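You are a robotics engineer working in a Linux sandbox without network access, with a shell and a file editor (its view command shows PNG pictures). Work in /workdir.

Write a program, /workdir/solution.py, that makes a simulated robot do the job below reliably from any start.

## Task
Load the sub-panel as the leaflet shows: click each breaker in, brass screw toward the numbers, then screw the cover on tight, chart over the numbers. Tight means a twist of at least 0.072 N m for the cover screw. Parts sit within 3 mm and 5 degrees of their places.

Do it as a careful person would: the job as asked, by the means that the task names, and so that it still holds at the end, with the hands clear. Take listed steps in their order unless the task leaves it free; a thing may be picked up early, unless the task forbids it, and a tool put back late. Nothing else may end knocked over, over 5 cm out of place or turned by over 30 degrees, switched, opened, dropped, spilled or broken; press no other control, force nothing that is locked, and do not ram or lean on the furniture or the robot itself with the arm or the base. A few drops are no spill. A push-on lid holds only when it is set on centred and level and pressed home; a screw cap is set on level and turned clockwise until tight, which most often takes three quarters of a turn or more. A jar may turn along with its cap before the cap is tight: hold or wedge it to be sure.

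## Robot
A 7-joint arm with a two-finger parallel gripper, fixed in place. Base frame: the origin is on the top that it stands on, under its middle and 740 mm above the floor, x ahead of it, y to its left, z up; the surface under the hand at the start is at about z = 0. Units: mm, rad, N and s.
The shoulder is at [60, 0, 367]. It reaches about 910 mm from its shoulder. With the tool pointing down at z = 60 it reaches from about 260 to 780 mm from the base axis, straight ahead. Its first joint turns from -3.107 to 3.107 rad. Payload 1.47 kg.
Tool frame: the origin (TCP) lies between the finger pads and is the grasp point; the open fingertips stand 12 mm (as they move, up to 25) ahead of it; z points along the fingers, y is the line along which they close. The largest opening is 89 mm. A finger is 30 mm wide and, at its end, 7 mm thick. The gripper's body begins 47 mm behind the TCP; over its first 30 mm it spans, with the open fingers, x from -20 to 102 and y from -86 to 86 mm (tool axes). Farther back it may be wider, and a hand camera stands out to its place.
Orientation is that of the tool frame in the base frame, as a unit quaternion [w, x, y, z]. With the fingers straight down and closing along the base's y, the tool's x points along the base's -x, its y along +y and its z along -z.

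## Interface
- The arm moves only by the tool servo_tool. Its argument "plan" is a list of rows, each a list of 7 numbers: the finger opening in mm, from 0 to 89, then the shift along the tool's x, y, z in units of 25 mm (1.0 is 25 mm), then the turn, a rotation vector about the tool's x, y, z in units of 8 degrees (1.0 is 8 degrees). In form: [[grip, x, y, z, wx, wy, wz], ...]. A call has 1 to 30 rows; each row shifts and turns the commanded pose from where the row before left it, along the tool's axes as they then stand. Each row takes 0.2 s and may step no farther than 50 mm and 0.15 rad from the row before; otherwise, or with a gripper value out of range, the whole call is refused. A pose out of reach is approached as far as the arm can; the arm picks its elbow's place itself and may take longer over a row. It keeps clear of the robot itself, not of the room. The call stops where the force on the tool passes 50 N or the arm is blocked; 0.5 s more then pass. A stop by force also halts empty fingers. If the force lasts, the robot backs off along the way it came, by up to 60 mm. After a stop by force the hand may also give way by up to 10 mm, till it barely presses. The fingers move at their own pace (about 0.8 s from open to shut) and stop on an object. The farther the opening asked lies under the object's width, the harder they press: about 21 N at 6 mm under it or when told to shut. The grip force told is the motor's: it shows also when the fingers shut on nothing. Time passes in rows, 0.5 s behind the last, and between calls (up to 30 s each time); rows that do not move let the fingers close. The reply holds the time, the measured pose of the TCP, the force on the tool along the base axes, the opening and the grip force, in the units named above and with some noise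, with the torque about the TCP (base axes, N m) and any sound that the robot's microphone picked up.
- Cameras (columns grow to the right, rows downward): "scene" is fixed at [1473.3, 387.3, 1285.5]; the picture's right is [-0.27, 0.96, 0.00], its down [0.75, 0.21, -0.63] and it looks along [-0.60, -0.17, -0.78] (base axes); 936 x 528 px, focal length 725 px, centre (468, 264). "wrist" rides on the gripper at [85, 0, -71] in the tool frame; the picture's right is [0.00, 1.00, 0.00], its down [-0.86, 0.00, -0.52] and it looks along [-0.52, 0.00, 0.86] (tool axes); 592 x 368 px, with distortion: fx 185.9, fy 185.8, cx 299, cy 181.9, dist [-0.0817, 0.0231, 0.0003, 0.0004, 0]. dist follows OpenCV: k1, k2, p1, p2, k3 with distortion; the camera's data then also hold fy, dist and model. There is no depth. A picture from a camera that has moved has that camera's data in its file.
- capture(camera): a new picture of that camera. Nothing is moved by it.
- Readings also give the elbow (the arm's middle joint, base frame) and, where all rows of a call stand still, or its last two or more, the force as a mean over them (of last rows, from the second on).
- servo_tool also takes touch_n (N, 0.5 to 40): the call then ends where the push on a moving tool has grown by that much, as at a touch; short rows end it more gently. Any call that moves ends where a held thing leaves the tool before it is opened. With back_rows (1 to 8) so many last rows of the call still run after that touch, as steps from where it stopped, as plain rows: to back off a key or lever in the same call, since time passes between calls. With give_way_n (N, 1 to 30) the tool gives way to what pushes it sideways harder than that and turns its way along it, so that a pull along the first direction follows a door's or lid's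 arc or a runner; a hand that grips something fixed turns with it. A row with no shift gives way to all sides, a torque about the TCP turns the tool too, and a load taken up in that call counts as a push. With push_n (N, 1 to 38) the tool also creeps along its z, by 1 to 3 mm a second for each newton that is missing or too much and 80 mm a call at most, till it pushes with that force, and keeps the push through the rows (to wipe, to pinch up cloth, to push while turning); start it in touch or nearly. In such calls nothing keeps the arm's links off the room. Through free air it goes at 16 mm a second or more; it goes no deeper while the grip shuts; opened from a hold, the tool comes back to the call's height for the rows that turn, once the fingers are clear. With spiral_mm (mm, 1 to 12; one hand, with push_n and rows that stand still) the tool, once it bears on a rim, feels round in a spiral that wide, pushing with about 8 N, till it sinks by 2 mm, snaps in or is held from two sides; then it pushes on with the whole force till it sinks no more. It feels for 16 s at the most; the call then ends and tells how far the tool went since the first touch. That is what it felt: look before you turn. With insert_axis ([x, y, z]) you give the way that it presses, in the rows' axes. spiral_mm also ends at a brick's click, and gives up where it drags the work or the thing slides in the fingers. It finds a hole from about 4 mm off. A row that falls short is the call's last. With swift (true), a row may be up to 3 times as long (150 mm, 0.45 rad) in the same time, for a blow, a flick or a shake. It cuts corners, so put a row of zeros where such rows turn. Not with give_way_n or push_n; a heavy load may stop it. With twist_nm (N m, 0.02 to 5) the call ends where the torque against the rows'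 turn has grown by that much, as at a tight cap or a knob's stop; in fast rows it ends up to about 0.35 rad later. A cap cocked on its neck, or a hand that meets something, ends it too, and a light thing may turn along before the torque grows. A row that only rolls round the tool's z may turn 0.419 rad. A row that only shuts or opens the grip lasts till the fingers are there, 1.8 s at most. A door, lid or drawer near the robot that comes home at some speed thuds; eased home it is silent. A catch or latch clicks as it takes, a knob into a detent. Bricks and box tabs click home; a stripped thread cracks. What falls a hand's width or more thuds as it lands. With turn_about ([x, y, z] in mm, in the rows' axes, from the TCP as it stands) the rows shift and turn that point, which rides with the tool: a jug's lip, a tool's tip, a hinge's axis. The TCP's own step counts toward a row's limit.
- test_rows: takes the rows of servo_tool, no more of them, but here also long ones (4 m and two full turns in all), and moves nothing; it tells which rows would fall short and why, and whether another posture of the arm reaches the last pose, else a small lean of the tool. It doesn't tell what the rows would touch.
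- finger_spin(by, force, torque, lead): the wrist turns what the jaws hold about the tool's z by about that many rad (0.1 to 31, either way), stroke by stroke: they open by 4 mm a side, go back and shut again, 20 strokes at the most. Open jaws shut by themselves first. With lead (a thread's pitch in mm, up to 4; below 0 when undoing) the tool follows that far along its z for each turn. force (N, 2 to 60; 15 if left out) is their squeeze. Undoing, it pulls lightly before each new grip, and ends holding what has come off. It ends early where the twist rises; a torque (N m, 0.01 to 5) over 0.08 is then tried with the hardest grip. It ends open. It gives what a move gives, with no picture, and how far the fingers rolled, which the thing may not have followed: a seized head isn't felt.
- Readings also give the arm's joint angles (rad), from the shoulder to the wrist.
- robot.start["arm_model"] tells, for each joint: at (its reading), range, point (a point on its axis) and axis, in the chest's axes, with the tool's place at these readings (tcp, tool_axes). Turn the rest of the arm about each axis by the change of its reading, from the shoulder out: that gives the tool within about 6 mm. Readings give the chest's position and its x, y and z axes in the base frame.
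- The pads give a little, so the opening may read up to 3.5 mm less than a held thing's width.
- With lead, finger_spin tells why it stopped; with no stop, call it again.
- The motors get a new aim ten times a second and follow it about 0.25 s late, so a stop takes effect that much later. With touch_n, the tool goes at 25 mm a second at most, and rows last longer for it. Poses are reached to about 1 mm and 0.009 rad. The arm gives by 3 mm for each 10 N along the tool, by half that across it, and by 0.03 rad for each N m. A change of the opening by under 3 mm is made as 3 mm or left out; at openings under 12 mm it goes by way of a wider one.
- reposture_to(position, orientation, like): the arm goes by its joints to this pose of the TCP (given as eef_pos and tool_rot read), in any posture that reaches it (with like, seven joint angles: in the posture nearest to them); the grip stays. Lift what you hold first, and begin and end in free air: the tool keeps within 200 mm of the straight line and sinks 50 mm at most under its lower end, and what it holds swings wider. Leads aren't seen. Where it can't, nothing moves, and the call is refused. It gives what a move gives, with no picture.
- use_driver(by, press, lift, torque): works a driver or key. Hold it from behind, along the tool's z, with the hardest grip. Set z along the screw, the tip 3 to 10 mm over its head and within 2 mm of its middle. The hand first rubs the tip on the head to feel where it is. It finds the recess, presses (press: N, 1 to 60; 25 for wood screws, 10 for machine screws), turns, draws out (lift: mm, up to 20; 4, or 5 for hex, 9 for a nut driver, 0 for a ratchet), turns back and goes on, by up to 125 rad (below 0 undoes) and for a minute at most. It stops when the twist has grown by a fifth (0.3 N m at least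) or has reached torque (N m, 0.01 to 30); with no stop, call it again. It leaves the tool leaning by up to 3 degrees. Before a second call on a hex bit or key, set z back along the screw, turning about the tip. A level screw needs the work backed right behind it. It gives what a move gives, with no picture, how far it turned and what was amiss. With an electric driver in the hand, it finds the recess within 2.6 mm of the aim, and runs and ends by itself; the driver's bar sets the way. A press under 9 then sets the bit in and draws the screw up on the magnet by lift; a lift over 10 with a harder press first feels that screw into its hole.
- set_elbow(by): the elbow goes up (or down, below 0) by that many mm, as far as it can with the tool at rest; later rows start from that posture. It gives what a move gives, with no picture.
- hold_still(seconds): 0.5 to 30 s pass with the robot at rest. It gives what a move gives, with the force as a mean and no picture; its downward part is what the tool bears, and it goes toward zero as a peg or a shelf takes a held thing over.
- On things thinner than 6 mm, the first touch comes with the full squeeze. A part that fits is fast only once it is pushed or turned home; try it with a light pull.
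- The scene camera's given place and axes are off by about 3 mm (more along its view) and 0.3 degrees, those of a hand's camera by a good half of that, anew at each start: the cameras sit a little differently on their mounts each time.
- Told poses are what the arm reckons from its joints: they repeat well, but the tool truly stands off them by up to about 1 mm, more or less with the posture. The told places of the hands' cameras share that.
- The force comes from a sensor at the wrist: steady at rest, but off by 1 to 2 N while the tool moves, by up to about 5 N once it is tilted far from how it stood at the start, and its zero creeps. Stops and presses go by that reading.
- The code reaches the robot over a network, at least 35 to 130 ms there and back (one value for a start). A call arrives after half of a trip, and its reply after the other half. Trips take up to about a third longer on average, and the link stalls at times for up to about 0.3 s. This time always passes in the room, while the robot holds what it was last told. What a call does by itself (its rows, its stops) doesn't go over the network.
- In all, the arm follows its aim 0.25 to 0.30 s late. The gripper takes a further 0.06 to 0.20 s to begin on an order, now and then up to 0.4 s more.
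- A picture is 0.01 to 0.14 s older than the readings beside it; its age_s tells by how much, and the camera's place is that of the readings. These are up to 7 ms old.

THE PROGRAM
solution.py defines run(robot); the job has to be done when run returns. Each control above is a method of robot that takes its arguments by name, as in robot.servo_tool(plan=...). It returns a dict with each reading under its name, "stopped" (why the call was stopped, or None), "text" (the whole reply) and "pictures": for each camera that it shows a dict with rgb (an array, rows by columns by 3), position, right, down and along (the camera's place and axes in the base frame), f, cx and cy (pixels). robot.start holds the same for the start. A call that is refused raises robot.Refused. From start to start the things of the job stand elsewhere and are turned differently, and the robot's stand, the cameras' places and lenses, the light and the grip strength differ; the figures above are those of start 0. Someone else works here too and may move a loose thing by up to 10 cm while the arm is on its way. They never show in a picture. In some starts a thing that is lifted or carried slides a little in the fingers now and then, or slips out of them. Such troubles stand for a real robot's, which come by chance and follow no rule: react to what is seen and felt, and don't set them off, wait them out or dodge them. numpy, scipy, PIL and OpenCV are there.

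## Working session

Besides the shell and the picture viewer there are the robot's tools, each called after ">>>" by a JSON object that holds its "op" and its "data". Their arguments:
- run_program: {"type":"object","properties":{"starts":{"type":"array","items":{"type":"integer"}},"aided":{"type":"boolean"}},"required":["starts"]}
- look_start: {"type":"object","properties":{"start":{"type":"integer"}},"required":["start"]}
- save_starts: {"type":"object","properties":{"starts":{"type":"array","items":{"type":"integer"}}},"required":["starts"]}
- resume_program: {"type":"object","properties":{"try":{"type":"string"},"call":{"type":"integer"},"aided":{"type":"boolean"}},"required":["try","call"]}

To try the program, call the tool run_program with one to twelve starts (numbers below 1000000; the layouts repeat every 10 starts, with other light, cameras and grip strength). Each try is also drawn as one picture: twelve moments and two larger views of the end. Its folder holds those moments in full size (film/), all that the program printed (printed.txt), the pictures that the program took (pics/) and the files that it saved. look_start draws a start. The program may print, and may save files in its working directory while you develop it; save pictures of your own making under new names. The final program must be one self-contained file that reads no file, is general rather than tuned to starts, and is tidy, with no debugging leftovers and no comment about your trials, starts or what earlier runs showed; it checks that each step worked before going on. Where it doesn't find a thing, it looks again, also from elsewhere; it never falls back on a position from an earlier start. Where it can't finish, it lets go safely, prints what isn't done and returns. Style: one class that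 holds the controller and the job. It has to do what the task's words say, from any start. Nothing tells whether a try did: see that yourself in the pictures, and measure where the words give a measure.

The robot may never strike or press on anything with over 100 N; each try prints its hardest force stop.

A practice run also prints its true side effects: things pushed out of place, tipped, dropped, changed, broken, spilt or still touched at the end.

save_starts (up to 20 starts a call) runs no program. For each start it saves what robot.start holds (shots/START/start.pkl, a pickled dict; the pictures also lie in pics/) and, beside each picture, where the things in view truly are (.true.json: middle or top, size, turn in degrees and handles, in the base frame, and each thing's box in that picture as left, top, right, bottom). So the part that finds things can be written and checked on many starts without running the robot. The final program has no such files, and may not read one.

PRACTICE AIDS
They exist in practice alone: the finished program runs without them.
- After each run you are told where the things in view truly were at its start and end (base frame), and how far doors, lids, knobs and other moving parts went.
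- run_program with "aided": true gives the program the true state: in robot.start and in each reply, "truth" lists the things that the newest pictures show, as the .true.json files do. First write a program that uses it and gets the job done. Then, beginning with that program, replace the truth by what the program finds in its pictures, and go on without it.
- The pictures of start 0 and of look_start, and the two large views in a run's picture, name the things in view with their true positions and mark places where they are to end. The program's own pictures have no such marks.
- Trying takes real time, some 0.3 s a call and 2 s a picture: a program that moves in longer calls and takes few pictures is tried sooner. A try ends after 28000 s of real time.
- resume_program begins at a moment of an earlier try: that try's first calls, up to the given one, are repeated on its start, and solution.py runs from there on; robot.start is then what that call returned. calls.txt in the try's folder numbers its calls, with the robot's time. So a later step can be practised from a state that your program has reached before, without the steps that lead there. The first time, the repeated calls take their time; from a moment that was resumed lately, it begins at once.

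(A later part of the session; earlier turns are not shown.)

```bash
cd /workdir/src; cat d_find.py e_handle.py
```

```text
    # ------------------------------------------------------------------------- finding the things

    def open_masks(self, views, without=()):
        """For each view, where it shows neither the hand nor one of the known things."""
        masks = [view.free.copy() for view in views]
        for view, mask in zip(views, masks):
            for pose, boxes in self.obstacles(without):
                ends = carry(pose, corners(boxes))
                self.blot(view, np.linspace(ends[:, None], ends, 5).reshape(-1, 3), mask)
        return masks

    def shown(self, views, hue, points, without=()):
        """The mean of a hue where the views show the points; with no hue, the share that they show."""
        values = []
        for view in views:
            pixels = self.project(view, points)
            seen = sample(view.free, pixels) > 0.99
            for screen in self.obstacles(without):
                seen &= ~hidden(self.eye(view), points, *screen)
            values += (sample(view.hues[hue], pixels)[seen] if hue else seen).tolist()
        return sum(values) / max(len(values), 1)

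    def fit_breaker(self, views, breaker, play=ON_TABLE, frame=None, reach=6):
        """Fits a breaker and tells which end has the brass screw; gives how well it agrees."""
        parts = [("black", BREAKER[0]), (breaker.colour, BREAKER[1])]
        agreement = self.fit(views, breaker, parts, play, frame, reach)
        ends = [breaker.pose, breaker.pose @ turn(Z * np.pi)]
        signs = []
        for end in ends:
            toggle = carry(end, list(product((-2, 2), (5, 7, 9), (72.5,))))
            brass = carry(end, list(product((-2, 0, 2), (-31, -29, -27), (47.5,))))
            signs.append(self.shown(views, "black", toggle, [breaker]) - self.shown(views, "black", brass, [breaker]))
        breaker.pose, breaker.sure = ends[int(np.argmax(signs))], abs(signs[0] - signs[1])
        head = carry(breaker.pose, list(product((-11, 0, 11), (-18, -9, 0, 9, 18), (50, 55, 60))))
        return agreement * ramp(self.shown(views, breaker.colour, head, [breaker]), 0.2, 0.5)

    def find_breakers(self, views):
        """Finds the loose breakers; tells whether all that are still needed are there."""
        self.breakers, guesses, wanted = [], [], ORDER[self.filled:]
        masks = self.open_masks(views)
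        for colour, rest in product(sorted(set(wanted)), RESTS):
            pattern = [(colour if hue == "head" else hue, *row) for hue, *row in BREAKER_PATTERNS[rest]]
            for score, pose in self.match(views, pattern, (400, 0), 480, 3, 8, 16, masks):
                guess = SimpleNamespace(pose=pose @ RESTS[rest], boxes=BREAKER, colour=colour, rest=rest)
                if score > 0.64:
                    guesses.append((score + self.fit_breaker(views, guess, reach=4), guess))
        for merit, guess in sorted(guesses, key=lambda pair: -pair[0]):
            core = carry(guess.pose, list(product((0,), (-15, 0, 15), (10, 30, 55))))
            known = [other.colour for other in self.breakers].count(guess.colour)
            doubted = any(np.linalg.norm(carry(guess.pose, 32 * Z) - place) < 12 for place in self.doubted)
            if merit > 1.3 and self.distance(core).min() > 3 and known < wanted.count(guess.colour) and not doubted:
                self.breakers.append(guess)
        return len(self.breakers) == len(wanted)

    def likeness(self, views, gains, pose):
        """The sum of the gains over the body, the head and the edges of a breaker in that pose."""
        points, total = carry(pose, BREAKER_CORNERS), 0.0
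        for view, gain in zip(views, gains):
            eye, canvas = self.eye(view), np.zeros(view.free.shape, np.uint8)
            pixels = np.int32(8 * self.project(view, points)).reshape(3, 8, 2)
            farthest = np.linalg.norm(points - eye, axis=1).reshape(3, 8).argmax(axis=1)
            for part in (0, 1, 2)[::1 if (eye - pose[:3, 3]) @ pose[:3, 2] > 46 else -1]:
                cv2.fillConvexPoly(canvas, cv2.convexHull(pixels[part]), 1 + part % 2, shift=3)
                cv2.polylines(canvas, pixels[part, NEAR_EDGES[farthest[part]]], False, 3, shift=3)
            x, y, width, height = cv2.boundingRect(canvas)
            total += np.choose(canvas[y:y + height, x:x + width], gain[:, y:y + height, x:x + width]).sum()
        return total

    def fit_stray(self, views, colour, place):
        """A list of the breaker in any pose, if one is found by trial round a place."""
        gains = []
        for view, mask in zip(views, self.open_masks(views)):
            level = cv2.GaussianBlur(np.log(view.rgb.mean(axis=2) + 0.035), (0, 0), 1.0)
            steep = ramp(np.hypot(*np.gradient(level)), 0.015, 0.06)
            gains.append(view.free * np.array([0 * steep, view.hues["black"] * (1 + 0.8 * mask) - 1 - 0.3 * steep,
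                                               3 * view.hues[colour] - 1.2, 3 * steep - 1.5]))
        core = list(product((-8, 8), (-33, 0, 33), (5, 23, 41))) + list(product((-8, 8), (-17, 17), (58,)))

        def tried(poses):
            points = carry(np.array(poses), core)
            sunk = ((self.distance(points) < 0.5) | (points[..., 2] < 0)).sum(axis=1)
            return [(self.likeness(views, gains, pose) - 25 * len(views) * count, pose)
                    for pose, count in zip(poses, sunk)]

        def best(rivals, count):
            return sorted(rivals, key=lambda rival: -rival[0])[:count]

        anchors = [(self.patch(views, hue, place, 45)[1], height) for hue, height in ((colour, 54), ("black", 23))]
        spins = Rotation.random(800, random_state=self.random).as_rotvec()
        family = [rival for point, height in anchors for rival in best(tried(
            [shift(point) @ turn(spin) @ shift(-height * Z) for spin in spins]), 24)]
        for size in np.geomspace(1, 0.08, 40):
            changes = self.random.normal(0, size, (10, 6)) * [4, 4, 12, 0.3, 0.3, 0.3]
            changes *= self.random.random(changes.shape) < 0.5
            family = best([best([rival] + tried([nudge(shift(carry(rival[1], 54 * Z)), change) @ rival[1]
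                                                 for change in changes]), 1)[0]
                           for rival in family], max(len(family) - 1, 3))
        self.log("stray", colour, [rival[0] for rival in family])
        stray = SimpleNamespace(pose=family[0][1], boxes=BREAKER, colour=colour, rest="askew")
        apart = (self.distance(carry(stray.pose, core)) > 0).mean() > 0.7
        return [stray] if family[0][0] > 200 * len(views) and apart else []

    def seated_heads(self):
        """The colour and the box of each head in the panel."""
        return list(zip(ORDER, self.panel.boxes[len(PANEL) + 1::3]))

    def patch(self, views, hue, centre, radius):
        """How plainly the views show a patch of that hue that belongs to no known thing, and where."""
        masks = self.open_masks(views, [] if hue == "black" else [self.panel])
        for (view, mask), (colour, head) in product(zip(views, masks), self.seated_heads()):
            if colour == hue:
                self.blot(view, carry(self.panel.pose, corners(np.add(head, [-4, 4] * 3))), mask)
        line, found = np.arange(-radius, radius + 1, 3.0), []
        for height in range(15, 100, 14):
            points = np.dstack([*np.meshgrid(line + centre[0], line + centre[1]), np.full((len(line),) * 2, height)])
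            shown, known = self.layer(views, masks, [hue], points)
            scores = cv2.blur(shown[..., 0] * known * (self.inland(points) > 15), (7, 7))
            found.append((scores.max(), points.reshape(-1, 3)[scores.argmax()]))
        return max(found, key=lambda pair: pair[0])

    def find_strays(self, views):
        """Finds breakers that have fallen askew, against others or into the panel, by head or body."""
        wanted = ORDER[self.filled:]
        for hue, colour in [(hue or colour, colour) for hue in (None, None, "black") for colour in sorted(set(wanted))]:
            if [other.colour for other in self.breakers].count(colour) == wanted.count(colour):
                continue
            score, place = self.patch(views, hue, (400, 0), 480)
            self.log("stray head", hue, score, place)
            if score < 0.25:
                continue
            unknown = SimpleNamespace(pose=shift(place * [1, 1, 0]), boxes=[(-45, 45, -45, 45, 0, 90)], colour=None)
            self.breakers.append(unknown)
            try:
                close = [self.look(place, 220, bearing(place - BASE) + side * DEG, [unknown], -10 * DEG)
                         for side in (-135, -45, 45, 135)]
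            finally:
                self.breakers.pop()
            self.breakers += self.fit_stray(close, colour, place)
        return len(self.breakers) == len(wanted)

    def fit_panel(self, views, play=ON_TABLE, **options):
        parts = PANEL_PARTS + [("copper", stab) for stab in STABS[self.filled:]]
        if self.filled == len(ORDER):
            parts += self.seated_heads()
        return self.fit(views, self.panel, parts, play, **options)

    def find_panel(self, views):
        slots = [("orange", 0.15, 17, [stab[:4]]) for stab in STABS[self.filled:]] + [
            (colour, 0.25, 80, [(x - 10, x + 10, -19, 19)]) for colour, x in zip(ORDER, SLOTS[:self.filled])]
        score, pose = self.match(views, PANEL_PATTERN + slots, (500, 0), 550, 5)[0]
        self.log("find panel", score)
        if score > 0.75:
            self.panel = SimpleNamespace(pose=pose, boxes=self.panel.boxes if self.panel else PANEL)
        return score > 0.75 and self.fit_panel(views, reach=4) > 0.4

    def find_leaflet(self, views):
        score, pose = self.match(views, LEAFLET_PATTERN, (450, 0), 550, 8)[0]
        self.leaflet = SimpleNamespace(pose=pose @ BOARD, boxes=LEAFLET)
        return self.fit(views, self.leaflet, [("white", (-210, 210, 0, 306, 0, 0))], ON_TABLE) > 0.35

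    def find_table(self, views):
        score, pose = self.match(views, TABLE_PATTERN, (450, 0), 450, 12)[0]
        pose = pose @ turn(Z * np.pi * (pose[:3, 0] @ (pose[:3, 3] - BASE) < 0))
        self.table = SimpleNamespace(pose=pose, boxes=[])
        agreement = self.fit(views, self.table, [("wood", TABLE)], ON_TABLE)
        self.log("table", score, agreement, self.table.pose[:2, 3], bearing(self.table.pose[:3, 0]) / DEG)
        side = np.sign(carry(inverse(pose), self.leaflet.pose[:3, 3])[1])
        self.walls = [(self.table.pose @ np.diag([1, side, 1, 1]), WALLS)] if score > 0.65 else []
        return score > 0.65

    def fit_cover(self, views, play=(20, 20, 5, 0.1, 0.1, 0.2), **options):
        window = [("wood", WINDOW)] if self.cover.pose[2, 3] < 40 else []
        return self.fit(views, self.cover, COVER_PARTS + window, play, **options)

    def find_cover(self, views):
        """Finds the cover on its tray or, failing that, where it has come to lie on the panel."""
        known, fits = self.cover, []
        for height in (18, 45, 76):
            pattern = [(hue, weight, height, shapes) for hue, weight, shapes in COVER_PATTERN]
            score, pose = self.match(views, pattern, (600, 50), 600, 5)[0]
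            self.cover = SimpleNamespace(pose=shift(height * Z) @ pose, boxes=COVER)
            agreement = max(self.fit_cover(views, reach=reach) for reach in (14, 8, 5))
            self.log("find cover", height, score, agreement, self.cover.pose[:3, 3], self.cover.pose[2, :2] / DEG)
            fits += [(agreement, self.cover)] if score > 0.65 and agreement > 0.6 else []
        self.cover = max(fits, key=lambda pair: pair[0])[1] if fits else known
        return bool(fits)

    def find_driver(self, views):
        score, pose = self.match(views, DRIVER_PATTERN, (500, 0), 500, 4)[0]
        if score > 0.75:
            self.driver = SimpleNamespace(pose=pose @ DRIVER_REST, boxes=DRIVER)
        return score > 0.75

    def look(self, target, distance, heading=None, without=(), lean=15 * DEG):
        """Takes a picture of a place from about that distance; at the usual lean, from right above."""
        options = np.array(list(product(np.arange(12) * 30 * DEG, np.array([-20, 0, 20, 40, 60]) * DEG,
                                        (1, 1.25, 1.6))))
        poses = np.array([downward(target, side, slant) @ shift(-EYE - GAZE * distance * far)
                          for side, slant, far in options])
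        costs = 2 * np.abs(options[:, 1] - lean) + 2 * options[:, 2] + self.jitter(len(poses))
        if heading is not None:
            costs += 3 * (1 - np.cos(options[:, 0] - heading))
        costs[self.hand_room(poses, self.grip, load=self.load) < 20] = np.inf
        costs[poses[:, 2, 3] < 50] = np.inf
        for screen in self.obstacles(without):
            costs += 3 * hidden(target + 5 * Z, carry(poses, EYE), *screen)
        self.travel_best(poses, costs)
        return self.snap()

    def overview(self, stations, height=340):
        """Pictures from stations round the robot, each (distance, bearing, lean)."""
        views = []
        for distance, side, lean in stations:
            poses = np.array([downward(BASE + carry(turn(Z * side * DEG), [distance, 0, height + rise]),
                                       side * DEG, lean * DEG) for rise in (0, 40, 80, 130)])
            blocked = self.hand_room(poses, 89) < 25
            try:
                self.travel_best(poses, np.where(blocked, np.inf, [0, 1, 2, 3]))
            except Unreachable:
                continue
            if self.grip < 89:
                self.set_grip(89)
            views.append(self.snap())
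        if not views:
            raise Unreachable("the hand has no way to where it can look over the table")
        return views

    def search(self, what, *finders):
        """Looks over the table, and again from elsewhere, till all finders have found their things."""
        views = []
        for stations in (NEAR_STATIONS + FAR_STATIONS, MORE_STATIONS):
            views += self.overview(stations)
            if all([finder(views) for finder in finders]):
                return views
        raise Setback(f"did not find {what}")

    def survey(self):
        """Finds everything, and measures on the panel how the camera sits on the hand."""
        self.move(shift(Z * max(370 - self.pose[2, 3], 0)) @ self.aim)
        views = self.search("the panel, its cover, the driver, the leaflet or the table's edges",
                            self.find_panel, self.find_leaflet, self.find_cover, self.find_driver, self.find_table)
        middle = carry(self.panel.pose, 30 * Z)
        outward = bearing(middle - BASE)
        close = [self.look(middle, distance, outward + side * DEG)
                 for side, distance in ((45, 260), (130, 190), (-130, 220), (-45, 170))]
        self.mount = np.eye(4)
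        if self.fit_panel(close, reach=6, calibrate=True) < 0.5:
            raise Setback("the panel does not show as expected")
        self.find_leaflet(views)
        self.find_cover(views)
        self.find_table(views)
        if not self.find_breakers(views):
            self.find_breakers(views + self.overview(MORE_STATIONS))

    def look_again(self):
        """After a setback, when things may lie elsewhere: finds them anew."""
        views = self.overview(NEAR_STATIONS + FAR_STATIONS)
        for thing, fitter, finder in ((self.panel, self.fit_panel, self.find_panel),
                                      (self.cover, self.fit_cover, self.find_cover)):
            before = thing.pose
            agreement = fitter(views, reach=3)
            self.log("again", agreement, (inverse(before) @ thing.pose)[:3, 3])
            if agreement < 0.6 or np.linalg.norm(thing.pose[:3, 3] - before[:3, 3]) < 2:
                thing.pose = before
            if agreement < 0.6:
                finder(views)
        self.find_driver(views)
        if not (self.find_breakers(views) or self.find_strays(views)):
            views += self.overview(MORE_STATIONS)
            if not self.find_breakers(views):
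                self.find_strays(views)
        self.doubted = []
        self.log("breakers", len(self.breakers), "of", len(ORDER) - self.filled)

    # ---------------------------------------------------------------------------------- handling

    def grip_costs(self, poses, opening, without, load=None, least=2.0, near=None):
        """Postures and costs for coming to the tool poses along the fingers with that opening."""
        room = np.min([self.hand_room(poses @ shift(-back * Z), opening, without, None if back else load)
                       for back in (0, 22, RUN_UP)], axis=0)
        joints, costs = np.zeros((len(poses), 7)), np.full(len(poses), np.inf)
        free = (room > least) & (carry(poses, hand_balls(opening - 13)[:18, :3])[..., 2].min(axis=1) > 2.5)
        for pose in self.shunned:
            free &= np.abs(inverse(pose) @ poses - np.eye(4))[:, :3].max(axis=1) @ [50, 50, 50, 1] > 30
        if free.any():
            joints[free], strain = self.postures(poses[free], near)
            before, reached = self.solve(poses[free] @ shift(-RUN_UP * Z), joints[free])
            reached &= (np.abs(before - joints[free]).max(axis=1) < 0.7) & (self.arm_room(before) > 12)
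            reached &= self.solve(shift(35 * Z) @ poses[free], joints[free])[1]
            strain += 2 * ~self.solve(shift(150 * Z) @ poses[free] @ shift(-RUN_UP * Z), before)[1]
            joints[free] = before
            costs[free] = np.where(reached, strain + 8 / (room[free] + 2), np.inf)
        return joints, costs

    def pick_costs(self, thing, grips):
        """Postures and costs for taking a thing with each of the grips."""
        joints, costs = np.zeros((len(grips), 7)), np.zeros(len(grips))
        for opening in {grip.opening for grip in grips}:
            some = [k for k, grip in enumerate(grips) if grip.opening == opening]
            poses = np.array([thing.pose @ grips[k].pose for k in some])
            joints[some], costs[some] = self.grip_costs(poses, opening, [thing])
        return joints, costs + [grip.cost for grip in grips] + self.jitter(len(grips))

    def take(self, thing, grip, joints, slack=0.0, feel=False):
        """Comes to a thing along the fingers and shuts them on it.

        The fingers may touch down too early by slack; with feel, they go down till they do.
        """
        pose = thing.pose @ grip.pose
        self.set_grip(grip.opening)
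        self.shunned.append(pose)
        self.travel(pose @ shift(-RUN_UP * Z), joints)
        for aside in (0, 1.3, -1.3)[:3 if slack else 1]:
            goal = pose @ shift(aside * Y)
            if slack:
                self.move(goal @ shift(-18 * Z), step=12, touch=5)
                self.settle(goal @ shift(-18 * Z))
            if not self.move(goal, step=2 if slack else 12, touch=3 if slack else 5):
                self.settle(goal, within=0.8)
                break
            self.log("met", (inverse(goal) @ self.pose)[:3, 3])
            if np.linalg.norm(self.pose[:3, 3] - goal[:3, 3]) < slack:
                break
        else:
            raise Setback("the fingers met something")
        thing.pose = goal @ inverse(grip.pose)
        if feel and self.move(shift(-6 * Z) @ self.aim, step=0.8, touch=2):
            thing.pose = shift((self.pose[2, 3] - pose[2, 3] + 2.5) * Z) @ thing.pose
            self.log("felt", self.pose[2, 3] - pose[2, 3] + 2.5)
        self.set_grip(0)
        if abs(self.opening - grip.width + 0.3) > min(3, grip.width / 6):
            self.log("width", self.opening)
            self.set_grip(grip.opening)
            raise Setback("the fingers shut on the wrong width")
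        self.shunned.pop()
        thing.grip, thing.origin, self.held = grip, thing.pose, thing
        self.keep(inverse(self.pose) @ thing.pose)

    def keep(self, pose):
        """Notes how the held thing sits in the tool frame."""
        self.held.in_hand = pose
        self.load = box_balls(self.held.boxes, 12.5, pose)

    def holding(self):
        return self.held is not None and abs(self.opening - self.held.grip.width + 0.3) < min(4, self.held.grip.width / 5)

    def release(self, back=RUN_UP):
        """Opens the fingers and draws them back."""
        thing = self.held
        thing.pose = self.pose @ thing.in_hand
        self.set_grip(thing.grip.opening)
        self.held, self.load = None, np.zeros((0, 4))
        self.draw_back(back)

    def set_down(self, pose, above=25.0, early=10.0):
        """Lowers the held thing onto what lies under the pose, which it may meet so early, and lets go."""
        tool = pose @ inverse(self.held.in_hand)
        self.move(shift(above * Z) @ tool, step=15)
        if not self.move(shift(10 * Z) @ tool, step=10, touch=4):
            self.move(shift(-5 * Z) @ tool, step=1.5, touch=2.5)
        self.log("down", self.pose[2, 3] - tool[2, 3])
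        if self.pose[2, 3] - tool[2, 3] > early:
            raise Setback("something lies in the way")
        self.release()

    def put_back(self):
        """Takes the held thing back to where it came from."""
        self.travel(shift(25 * Z) @ self.held.origin @ inverse(self.held.in_hand))
        self.set_down(self.held.origin)

    def inland(self, points):
        """How far points lie within the table's edges."""
        return (TABLE[1:4:2] - np.abs(carry(inverse(self.table.pose), points)[..., :2])).min(axis=-1)

    def bare_table(self, view, thing):
        """A test of which table points the view shows bare, or covered by that thing alone."""
        line = np.arange(-400, 401, 4.0)
        origin = carry(thing.pose, [0, 0, 0]) * [1, 1, 0]
        ground = origin + np.dstack([*np.meshgrid(line, line), np.zeros((len(line),) * 2)])
        pixels = self.project(view, ground)
        wood = sample(view.hues["wood"] * view.free, pixels) > 0.6
        own = hidden(self.eye(view), ground.reshape(-1, 3) - Z, thing.pose,
                     np.add(thing.boxes, [-9, 9] * 3)).reshape(wood.shape)
        bare = np.uint8(wood & (sample(view.hues["speck"], pixels) < 0.25))
        near = bare * (cv2.dilate(np.uint8(own), np.ones((15, 15))) > 0)
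        if near.any():
            bare |= own & (cv2.fillConvexPoly(0 * bare, cv2.convexHull(cv2.findNonZero(near)), 1) > 0)
        return lambda points: sample(np.float32(bare), (points - origin)[..., :2] / 4 + 100) > 0.99
```

```bash
cd /workdir/src; cat f_breakers.py g_cover.py
```

```text
    # ---------------------------------------------------------------------------------- breakers

    def choose_breaker(self):
        """The breaker for the next slot that is easiest to take, or else one that hems it in."""
        def effort(breaker):
            costs = self.pick_costs(breaker, GRIPS)[1]
            steep = np.array([grip.pose[2, 2] > -0.49 for grip in GRIPS])
            return min(costs[:2].min() - 3, (costs + 4 * steep).min())

        fitting = [breaker for breaker in self.breakers if breaker.colour == ORDER[self.filled]]
        if not fitting:
            raise Setback(f"no {ORDER[self.filled]} breaker is in sight")
        askew = [breaker for breaker in self.breakers if breaker.rest == "askew"]
        best = min(askew or fitting, key=effort)
        for breaker in sorted(self.breakers, key=lambda other: np.linalg.norm(
                carry(other.pose, 32 * Z) - carry(best.pose, 32 * Z)))[:4]:
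            if np.isfinite(effort(breaker)):
                return breaker
        raise Setback("no way to take the breaker")

    def inspect(self, breaker):
        """Looks closely at a breaker and its neighbours; gives the view."""
        middle = carry(breaker.pose, 32 * Z)
        view = self.look(middle, 190, without=[breaker])
        for other in self.breakers:
            place, before = carry(other.pose, 32 * Z), other.pose
            near = np.linalg.norm(place - middle) < 130
            plain = self.shown([view], None, carry(before, BREAKER_CORNERS[:16]), [other]) > 0.9
            if other.rest != "askew" and (other is breaker or near and plain):
                agreement = self.fit_breaker([view], other)
                self.log("inspect", other.colour, other.rest, agreement, other.sure,
                         carry(other.pose, 32 * Z) - place)
                if agreement < (0.55 if other is breaker else 0.25):
                    self.doubted.append(place)
                    raise Setback("a breaker is not where it was")
                if other is not breaker:
                    other.pose = before
        return view

    def places(self, breaker, stance, bare):
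        """Poses in which a breaker would rest in that stance on bare table, the nearest first."""
        here = carry(breaker.pose, 32 * Z) * [1, 1, 0]
        spots = here + np.array(list(product(range(-360, 361, 20), range(-360, 361, 20), [0])))
        spots = spots[np.abs(np.linalg.norm(spots - BASE, axis=1) - 450) < 190]
        spots = spots[np.argsort(np.linalg.norm(spots - here, axis=1))]
        poses = np.array([shift(spot) for spot in spots[bare(spots)]]).reshape(-1, 1, 4, 4)
        poses = (poses @ [turn(Z * k * 30 * DEG) for k in range(12)]).reshape(-1, 4, 4)
        x, y, _ = carry(stance, BREAKER_CORNERS).T
        foot = list(product(np.arange(x.min() - 5, x.max() + 8, 5), np.arange(y.min() - 5, y.max() + 8, 5), [0]))
        return poses[bare(carry(poses, foot)).all(axis=1)][:1500] @ stance if len(poses) else poses

    def best_place(self, breaker, grip, joints, places, sequels):
        """The best place to set a breaker down at for one of the next grips: its cost, it and a posture."""
        load = box_balls(BREAKER, 12.5, inverse(grip.pose)) + [0, 0, 0, 8]
        room = self.hand_room(places @ grip.pose, grip.opening, [breaker], load)
        costs = np.linalg.norm(places[:, :3, 3] - breaker.pose[:3, 3], axis=1) / 400 + 10 / np.maximum(room, 1e-3)
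        costs += np.maximum(160 - self.inland(carry(places, 32 * Z)), 0) ** 2 / 2500
        some = np.argsort(costs + self.random.random(len(places)))[:70]
        postures, strain = self.grip_costs(places[some] @ grip.pose, grip.opening, [breaker], load, 5, joints)
        best = np.argsort(costs[some] + strain)[:10]
        places = places[some[best]]
        costs = (costs[some] + strain)[best] + np.min(
            [self.grip_costs(places @ sequel.pose, sequel.opening, [breaker], None, 6)[1] for sequel in sequels], axis=0)
        return costs.min(), places[costs.argmin()], postures[best[costs.argmin()]]

    def plan_setting(self, breaker, view):
        """How to take a breaker and where to set it down: upright, or else where it is freer."""
        joints, costs = self.pick_costs(breaker, GRIPS)
        bare = self.bare_table(view, breaker)
        stances = sorted(((rest, RESTS[rest] @ turn(Z * half)) for rest in ("lying", "on end") for half in (0, np.pi)),
                         key=lambda pair: -pair[1][2, :3] @ breaker.pose[2, :3])
        for rest, stance in [("upright", np.eye(4))] + stances:
            sequels = [grip for grip in GRIPS if max(grip.pose[2, 2], (stance @ grip.pose)[2, 2]) < -0.55]
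            sequels = sequels[:2 if rest == "upright" else 4]
            places, plans = self.places(breaker, stance, bare), []
            for k in np.argsort(costs)[:np.isfinite(costs).sum() if len(places) else 0]:
                if len(plans) < 3 and (stance @ GRIPS[k].pose)[2, 2] < -0.49:
                    cost, *where = self.best_place(breaker, GRIPS[k], joints[k], places, sequels)
                    plans += [(costs[k] + cost, k, where)] if np.isfinite(cost) else []
            if plans:
                _, k, where = min(plans, key=lambda plan: plan[0])
                return GRIPS[k], joints[k], rest, *where
        return None

    def refit_held(self, view):
        """Sees how the breaker sits in the fingers now."""
        breaker = self.held
        if not self.holding():
            raise Setback("the breaker has slipped out")
        breaker.pose = before = view.tool @ breaker.in_hand
        parts = [("black", BREAKER[0]), (breaker.colour, BREAKER[1])]
        agreement = self.fit([view], breaker, parts, (0.6, 0.3, 2.5, 0.01, 0.015, 0.005),
                             view.tool @ shift(15 * Z), reach=8)
        change = inverse(before) @ breaker.pose
        self.log("held", agreement, change[:3, 3], Rotation.from_matrix(change[:3, :3]).as_rotvec() / DEG)
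        if agreement > 0.45:
            self.keep(inverse(view.tool) @ breaker.pose)
        return agreement

    def set_anew(self, breaker, view):
        """Takes a breaker and sets it down so that it is a step nearer to being seated."""
        plan = self.plan_setting(breaker, view) or self.plan_setting(
            breaker, self.look(carry(breaker.pose, 32 * Z), 380))
        if not plan:
            raise Setback("no place to set the breaker down")
        grip, joints, rest, place, posture = plan
        self.log("set", rest, np.arccos(-grip.pose[2, 2]) / DEG, grip.width, place[:2, 3])
        self.take(breaker, grip, joints)
        above = shift(25 * Z) @ place @ inverse(breaker.in_hand)
        self.travel(above, self.solve(above[None], posture[None])[0][0])
        self.refit_held(self.snap())
        self.set_down(place, early=5.5)
        breaker.pose, breaker.rest = place, rest

    def fill(self, count):
        """Notes how many slots hold their breakers."""
        self.filled = count
        self.panel.boxes = PANEL + [tuple(np.add(box, np.repeat([x, 0, FLOOR], 2)))
                                    for x in SLOTS[:count] for box in BREAKER]

    def press_home(self):
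        """Pushes on the head of each breaker that may have come loose, clear of its toggle."""
        for _ in range(30):
            self.unsure = self.unsure[:self.filled]
            if not self.unsure:
                return
            head = [self.unsure[-1], -16, FLOOR + BREAKER[1][5] + fingertip(0)]
            poses = np.array([self.panel.pose @ downward(head, heading) for heading in (np.pi / 2, -np.pi / 2)])
            tool = poses[self.travel_best(shift(45 * Z) @ poses, np.zeros(2))]
            self.set_grip(0)
            self.move(shift(9 * Z) @ tool, step=10, touch=2)
            self.settle(shift(6 * Z) @ tool)
            if not self.move(shift(-3 * Z) @ tool, step=0.7, touch=2):
                raise Setback("a breaker has left its slot")
            self.log("press", head[0], (self.pose - tool)[:3, 3])
            self.unsure.remove(head[0])
            for force in (12, 28, 1):
                self.press(force, self.plumb(), rows=5)
            self.log("pressed", (self.pose - tool)[:3, 3])
            self.move(shift(45 * Z) @ self.pose)
        raise Setback("the breakers do not stay fast")

    def clicks_in(self):
        """Pushes the held breaker home; tells whether it clicked or withstands a light pull."""
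        for force in (28, 36):
            if "snap" in str(self.press(force, rows=8).get("heard")):
                return True
            self.press(2)
            if self.move(shift(5 * Z) @ self.aim, step=1, touch=5):
                return True
            self.move(shift(-10 * Z) @ self.aim, step=1.5, touch=4)
        return False

    def seat(self, breaker):
        """Clicks the held breaker into the next slot."""
        def over(height, aside=0.0):
            return self.panel.pose @ shift(SLOTS[self.filled] + aside, 0, FLOOR + height) @ inverse(breaker.in_hand)

        self.travel(over(90, 3))
        view = self.snap()
        self.refit_held(view)
        before = self.panel.pose
        agreement = self.fit_panel([view], (3, 3, 0, 0, 0, 0.02), reach=5)
        self.log("panel", agreement, (inverse(before) @ self.panel.pose)[:2, 3])
        if agreement < 0.35:
            raise Setback("the panel is not where it was")
        self.move(over(75, 3))
        if self.move(over(24, 3), step=10, touch=5):
            raise Setback("the breaker met something over its slot")
        self.settle(over(20, 0.6))
        self.move(shift(-23 * Z) @ self.aim, step=1.5, touch=4)
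        self.log("touch", (inverse(over(0)) @ self.pose)[:3, 3])
        if self.pose[2, 3] - over(0)[2, 3] > 11:
            self.press(10, spiral_mm=3)
            self.log("spiral", (inverse(over(0)) @ self.pose)[:3, 3], self.reply.get("heard"))
        if not self.clicks_in():
            raise Setback("the breaker did not click in")
        self.log("push", (inverse(over(0)) @ self.pose)[:3, 3], self.reply["ft_force"], self.reply.get("heard"))
        self.press(2)
        self.breakers = [other for other in self.breakers if other is not breaker]
        self.fill(self.filled + 1)
        self.release(70)

    def load_slot(self, number):
        """Stands a breaker of the right colour up, takes it from above and seats it."""
        for _ in range(12):
            self.press_home()
            if self.filled >= number:
                return
            breaker = self.choose_breaker()
            view = self.inspect(breaker)
            joints, costs = self.pick_costs(breaker, GRIPS[:2])
            slot = self.panel.pose @ shift(SLOTS[self.filled], 0, FLOOR)
            costs += [self.postures(slot @ grip.pose, near)[1][0] for grip, near in zip(GRIPS, joints)]
            if breaker.colour == ORDER[self.filled] and breaker.rest == "upright" and np.isfinite(costs.min()):
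                if breaker.sure < 0.4:
                    raise Setback("the brass screw does not show")
                self.take(breaker, GRIPS[costs.argmin()], joints[costs.argmin()])
                self.seat(breaker)
                continue
            try:
                self.set_anew(breaker, view)
            except Unreachable:
                if self.held:
                    raise
        raise Setback("the breaker would not stand where it can be taken")

    # ------------------------------------------------------------------------------------- cover

    def cover_errors(self, reach=KNOB * X):
        """How far two opposite points of the cover, its knobs unless told, are from their places on the panel."""
        points = np.array([reach, -reach])
        return carry(inverse(self.panel.pose) @ self.cover.pose, points) - points - (RIM + 2) * Z

    def see_cover(self, search=True):
        """Looks closely at the cover, and at the panel where the cover lies on it."""
        middle = self.cover.pose[:3, 3]
        near = middle - unit((middle - BASE) * [1, 1, 0]) * max(np.linalg.norm(middle - BASE) - 700, 0) / 2
        views = [self.look(near, distance, bearing(middle - BASE) + side * DEG, [self.cover])
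                 for distance, side in ((280, 50), (200, -50))]
        before = self.cover.pose
        agreement = max(self.fit_cover(views, reach=reach) for reach in (14, 5))
        self.log("cover", agreement, (inverse(before) @ self.cover.pose)[:3, 3], self.cover.pose[:3, 3], self.cover.pose[2, :2] / DEG)
        if agreement < 0.5:
            self.cover.pose = before
            if not (search and self.find_cover(views)):
                raise Setback("the cover is not where it was")
            return self.see_cover(False)
        if np.abs(self.cover_errors()).max() < 40:
            before = self.panel.pose
            agreement = self.fit_panel(views, (3, 3, 0, 0, 0, 0.02), reach=3)
            self.log("panel", agreement, (inverse(before) @ self.panel.pose)[:2, 3], self.cover_errors().ravel())

    def laid_pose(self, grip):
        """Where the cover is let go: on the rim and the breakers, with room for the inner finger."""
        side = np.sign(grip.pose[1, 3])
        rise = FLOOR - RIM + BREAKER[1 if side > 0 else 2][5]
        return (self.panel.pose @ shift(0, 105 * side, RIM) @ turn(-X * side * np.arctan(rise / 113))
                @ shift(0, -91 * side, 2))

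    def lift_costs(self, pose, grips, least=3.0):
        """Postures and costs for lifting the cover from a pose and laying it on, grip by grip."""
        tools = np.array([pose @ grip.pose for grip in grips])
        joints, costs = self.grip_costs(tools, 89, [self.cover], least=least)
        for k in np.flatnonzero(np.isfinite(costs)):
            costs[k] += grips[k].cost + self.postures(self.laid_pose(grips[k]) @ grips[k].pose, joints[k])[1][0]
        return joints, costs + self.jitter(len(grips))

    def slide_costs(self, goal, joints, costs):
        """The costs of the knob grips, with that of sliding the cover to a pose added."""
        some = np.flatnonzero(np.isfinite(costs))
        extra = np.zeros(len(costs))
        if len(some):
            ends = np.array([goal @ KNOB_GRIPS[k].pose for k in some])
            after, reached = self.solve(ends, joints[some])
            reached &= self.hand_room(ends, 42, [self.cover]) > 4
            extra[some] = np.where(reached, self.strain(after), np.inf)
        return costs + extra

    def nearer_pose(self):
        """The nearest level pose that the cover can be slid to and then lifted from."""
        start = flat(self.cover.pose[:3, 3], bearing(self.cover.pose[:3, 0]))
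        moves = np.array(list(product(range(-210, 211, 15), range(-210, 211, 15), np.arange(-6, 7) * 8 * DEG)))
        poses = np.array([shift(x, y, 0) @ start @ turn(Z * angle) for x, y, angle in moves])
        holds = np.array([grip.pose for grip in STRIP_GRIPS])
        far = np.linalg.norm(carry(poses, carry(holds, WRIST)) - SHOULDER, axis=2) > REACH - 14
        efforts = (np.hypot(moves[:, 0], moves[:, 1]) / 40 + 3 * np.abs(moves[:, 2]) + self.jitter(len(moves)))
        far |= (np.hypot(moves[:, 0], moves[:, 1]) < 25)[:, None]
        costs = np.where(far, np.inf, efforts[:, None] + [2 * grip.cost for grip in STRIP_GRIPS])
        rim = box_balls(COVER, 10)[:, :3]
        rim = rim[(np.abs(rim[:, :2]) > [160, 100]).any(axis=1)]
        picks = self.pick_costs(self.cover, KNOB_GRIPS)
        if not np.isfinite(picks[1].min()):
            raise Setback("no knob of the cover is within reach")
        least = min(self.distance(carry(start, rim), [self.cover]).min() - 1, 16)
        for k in np.argsort(costs.min(axis=1))[:np.isfinite(costs.min(axis=1)).sum()]:
            way = np.array([shift(x, y, 0) @ start @ turn(Z * angle)
                            for x, y, angle in np.linspace(0, moves[k], 7)])
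            if self.distance(carry(way, rim), [self.cover]).min() > least:
                grips = [STRIP_GRIPS[i] for i in np.flatnonzero(costs[k] < costs[k].min() + 1.1)]
                if (np.isfinite(self.lift_costs(poses[k], grips, 14)[1]).any()
                        and np.isfinite(self.slide_costs(poses[k], *picks)).any()):
                    self.log("nearer", moves[k])
                    return poses[k]
        raise Setback("the cover cannot be brought within reach")

    def slide_cover(self, goal, end=0, force=20):
        """Slides the cover by a knob, by that at one end if so told, to a pose in its plane."""
        joints, costs = self.pick_costs(self.cover, KNOB_GRIPS)
        costs = self.slide_costs(goal, joints, costs)
        costs += [20 * (grip.pose[0, 3] * end < 0) + abs(end * grip.pose[1, 1]) for grip in KNOB_GRIPS]
        if not np.isfinite(costs.min()):
            raise Setback("no knob of the cover is within reach")
        grip = KNOB_GRIPS[costs.argmin()]
        knob = np.sign(grip.pose[0, 3]) * KNOB * X
        start, finish = carry(self.cover.pose, knob), carry(goal, knob)
        motion = (flat([*finish[:2], start[2] + 2 * (not end)], bearing(goal[:3, 0]))
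                  @ inverse(flat(start, bearing(self.cover.pose[:3, 0]))))
        self.take(self.cover, grip, joints[costs.argmin()])
        try:
            self.log("slide", knob, grip.pose[:3, 2], finish - start, self.opening)
            if not self.move(motion @ self.pose, step=1.5 if end else 8, swing=0.04, touch=force):
                self.settle(self.aim)
            self.log("slid", self.reply["stopped"], self.reply["ft_force"], self.reply["torque"])
        finally:
            self.release()

    def lay_cover(self, grip, joints):
        """Lifts the cover and lays it on the panel, nearly in place; tells whether the grip was free."""
        self.log("lift", grip.pose[:3, 3], grip.pose[:3, 2])
        try:
            self.take(self.cover, grip, joints, slack=7)
        except Setback:
            self.recover()
            return False
        self.load[:, 3] += 15  # The plate sags and sways.
        self.log("gripped", (inverse(grip.pose) @ inverse(self.cover.in_hand))[:3, 3], self.opening)
        self.move(shift(25 * Z) @ self.aim, step=8)
        tool = self.laid_pose(grip) @ inverse(self.cover.in_hand)
        self.travel(shift(35 * Z) @ tool)
        self.settle(shift(22 * Z) @ tool, step=10)
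        self.move(shift(-4 * Z) @ tool, step=2, touch=6)
        self.log("laid", (self.pose - tool)[:3, 3], self.reply["stopped"])
        self.release()
        return True

    def cover_panel(self):
        """Brings the cover within reach, lays it on and slides it till it lies flat and true."""
        spots, blocked = np.array([grip.pose[:2, 3] for grip in STRIP_GRIPS]), np.zeros(len(STRIP_GRIPS))
        for count in range(20):
            self.see_cover()
            knobs, holes = self.cover_errors(), self.cover_errors(LUG * Y)
            level = np.abs([knobs[:, 2], holes[:, 2]]).max() < 3.5
            if level and np.linalg.norm(holes[:, :2], axis=1).max() < 1.1 + count / 20:
                return
            if np.abs(knobs).max() < 40:
                hanging = not level and np.abs(knobs[:, :2]).max() < 1.5
                aside = self.random.uniform(-1, 1, 2) * hanging
                end = (1, -1)[np.argmax(np.abs(knobs[:, 1]) + knobs[:, 2] / 10)]
                self.slide_cover(self.panel.pose @ shift(*aside, RIM + 2), end, 4 if level or hanging else 9)
                continue
            joints, costs = self.lift_costs(self.cover.pose, STRIP_GRIPS)
            best = np.argmin(costs + blocked)
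            if not np.isfinite(costs[best] + blocked[best]):
                self.slide_cover(self.nearer_pose())
                blocked[:] = 0
            elif not self.lay_cover(STRIP_GRIPS[best], joints[best]):
                blocked[np.abs(spots - spots[best]).max(axis=1) < 12.5] = np.inf
        raise Setback("the cover does not lie true")
```

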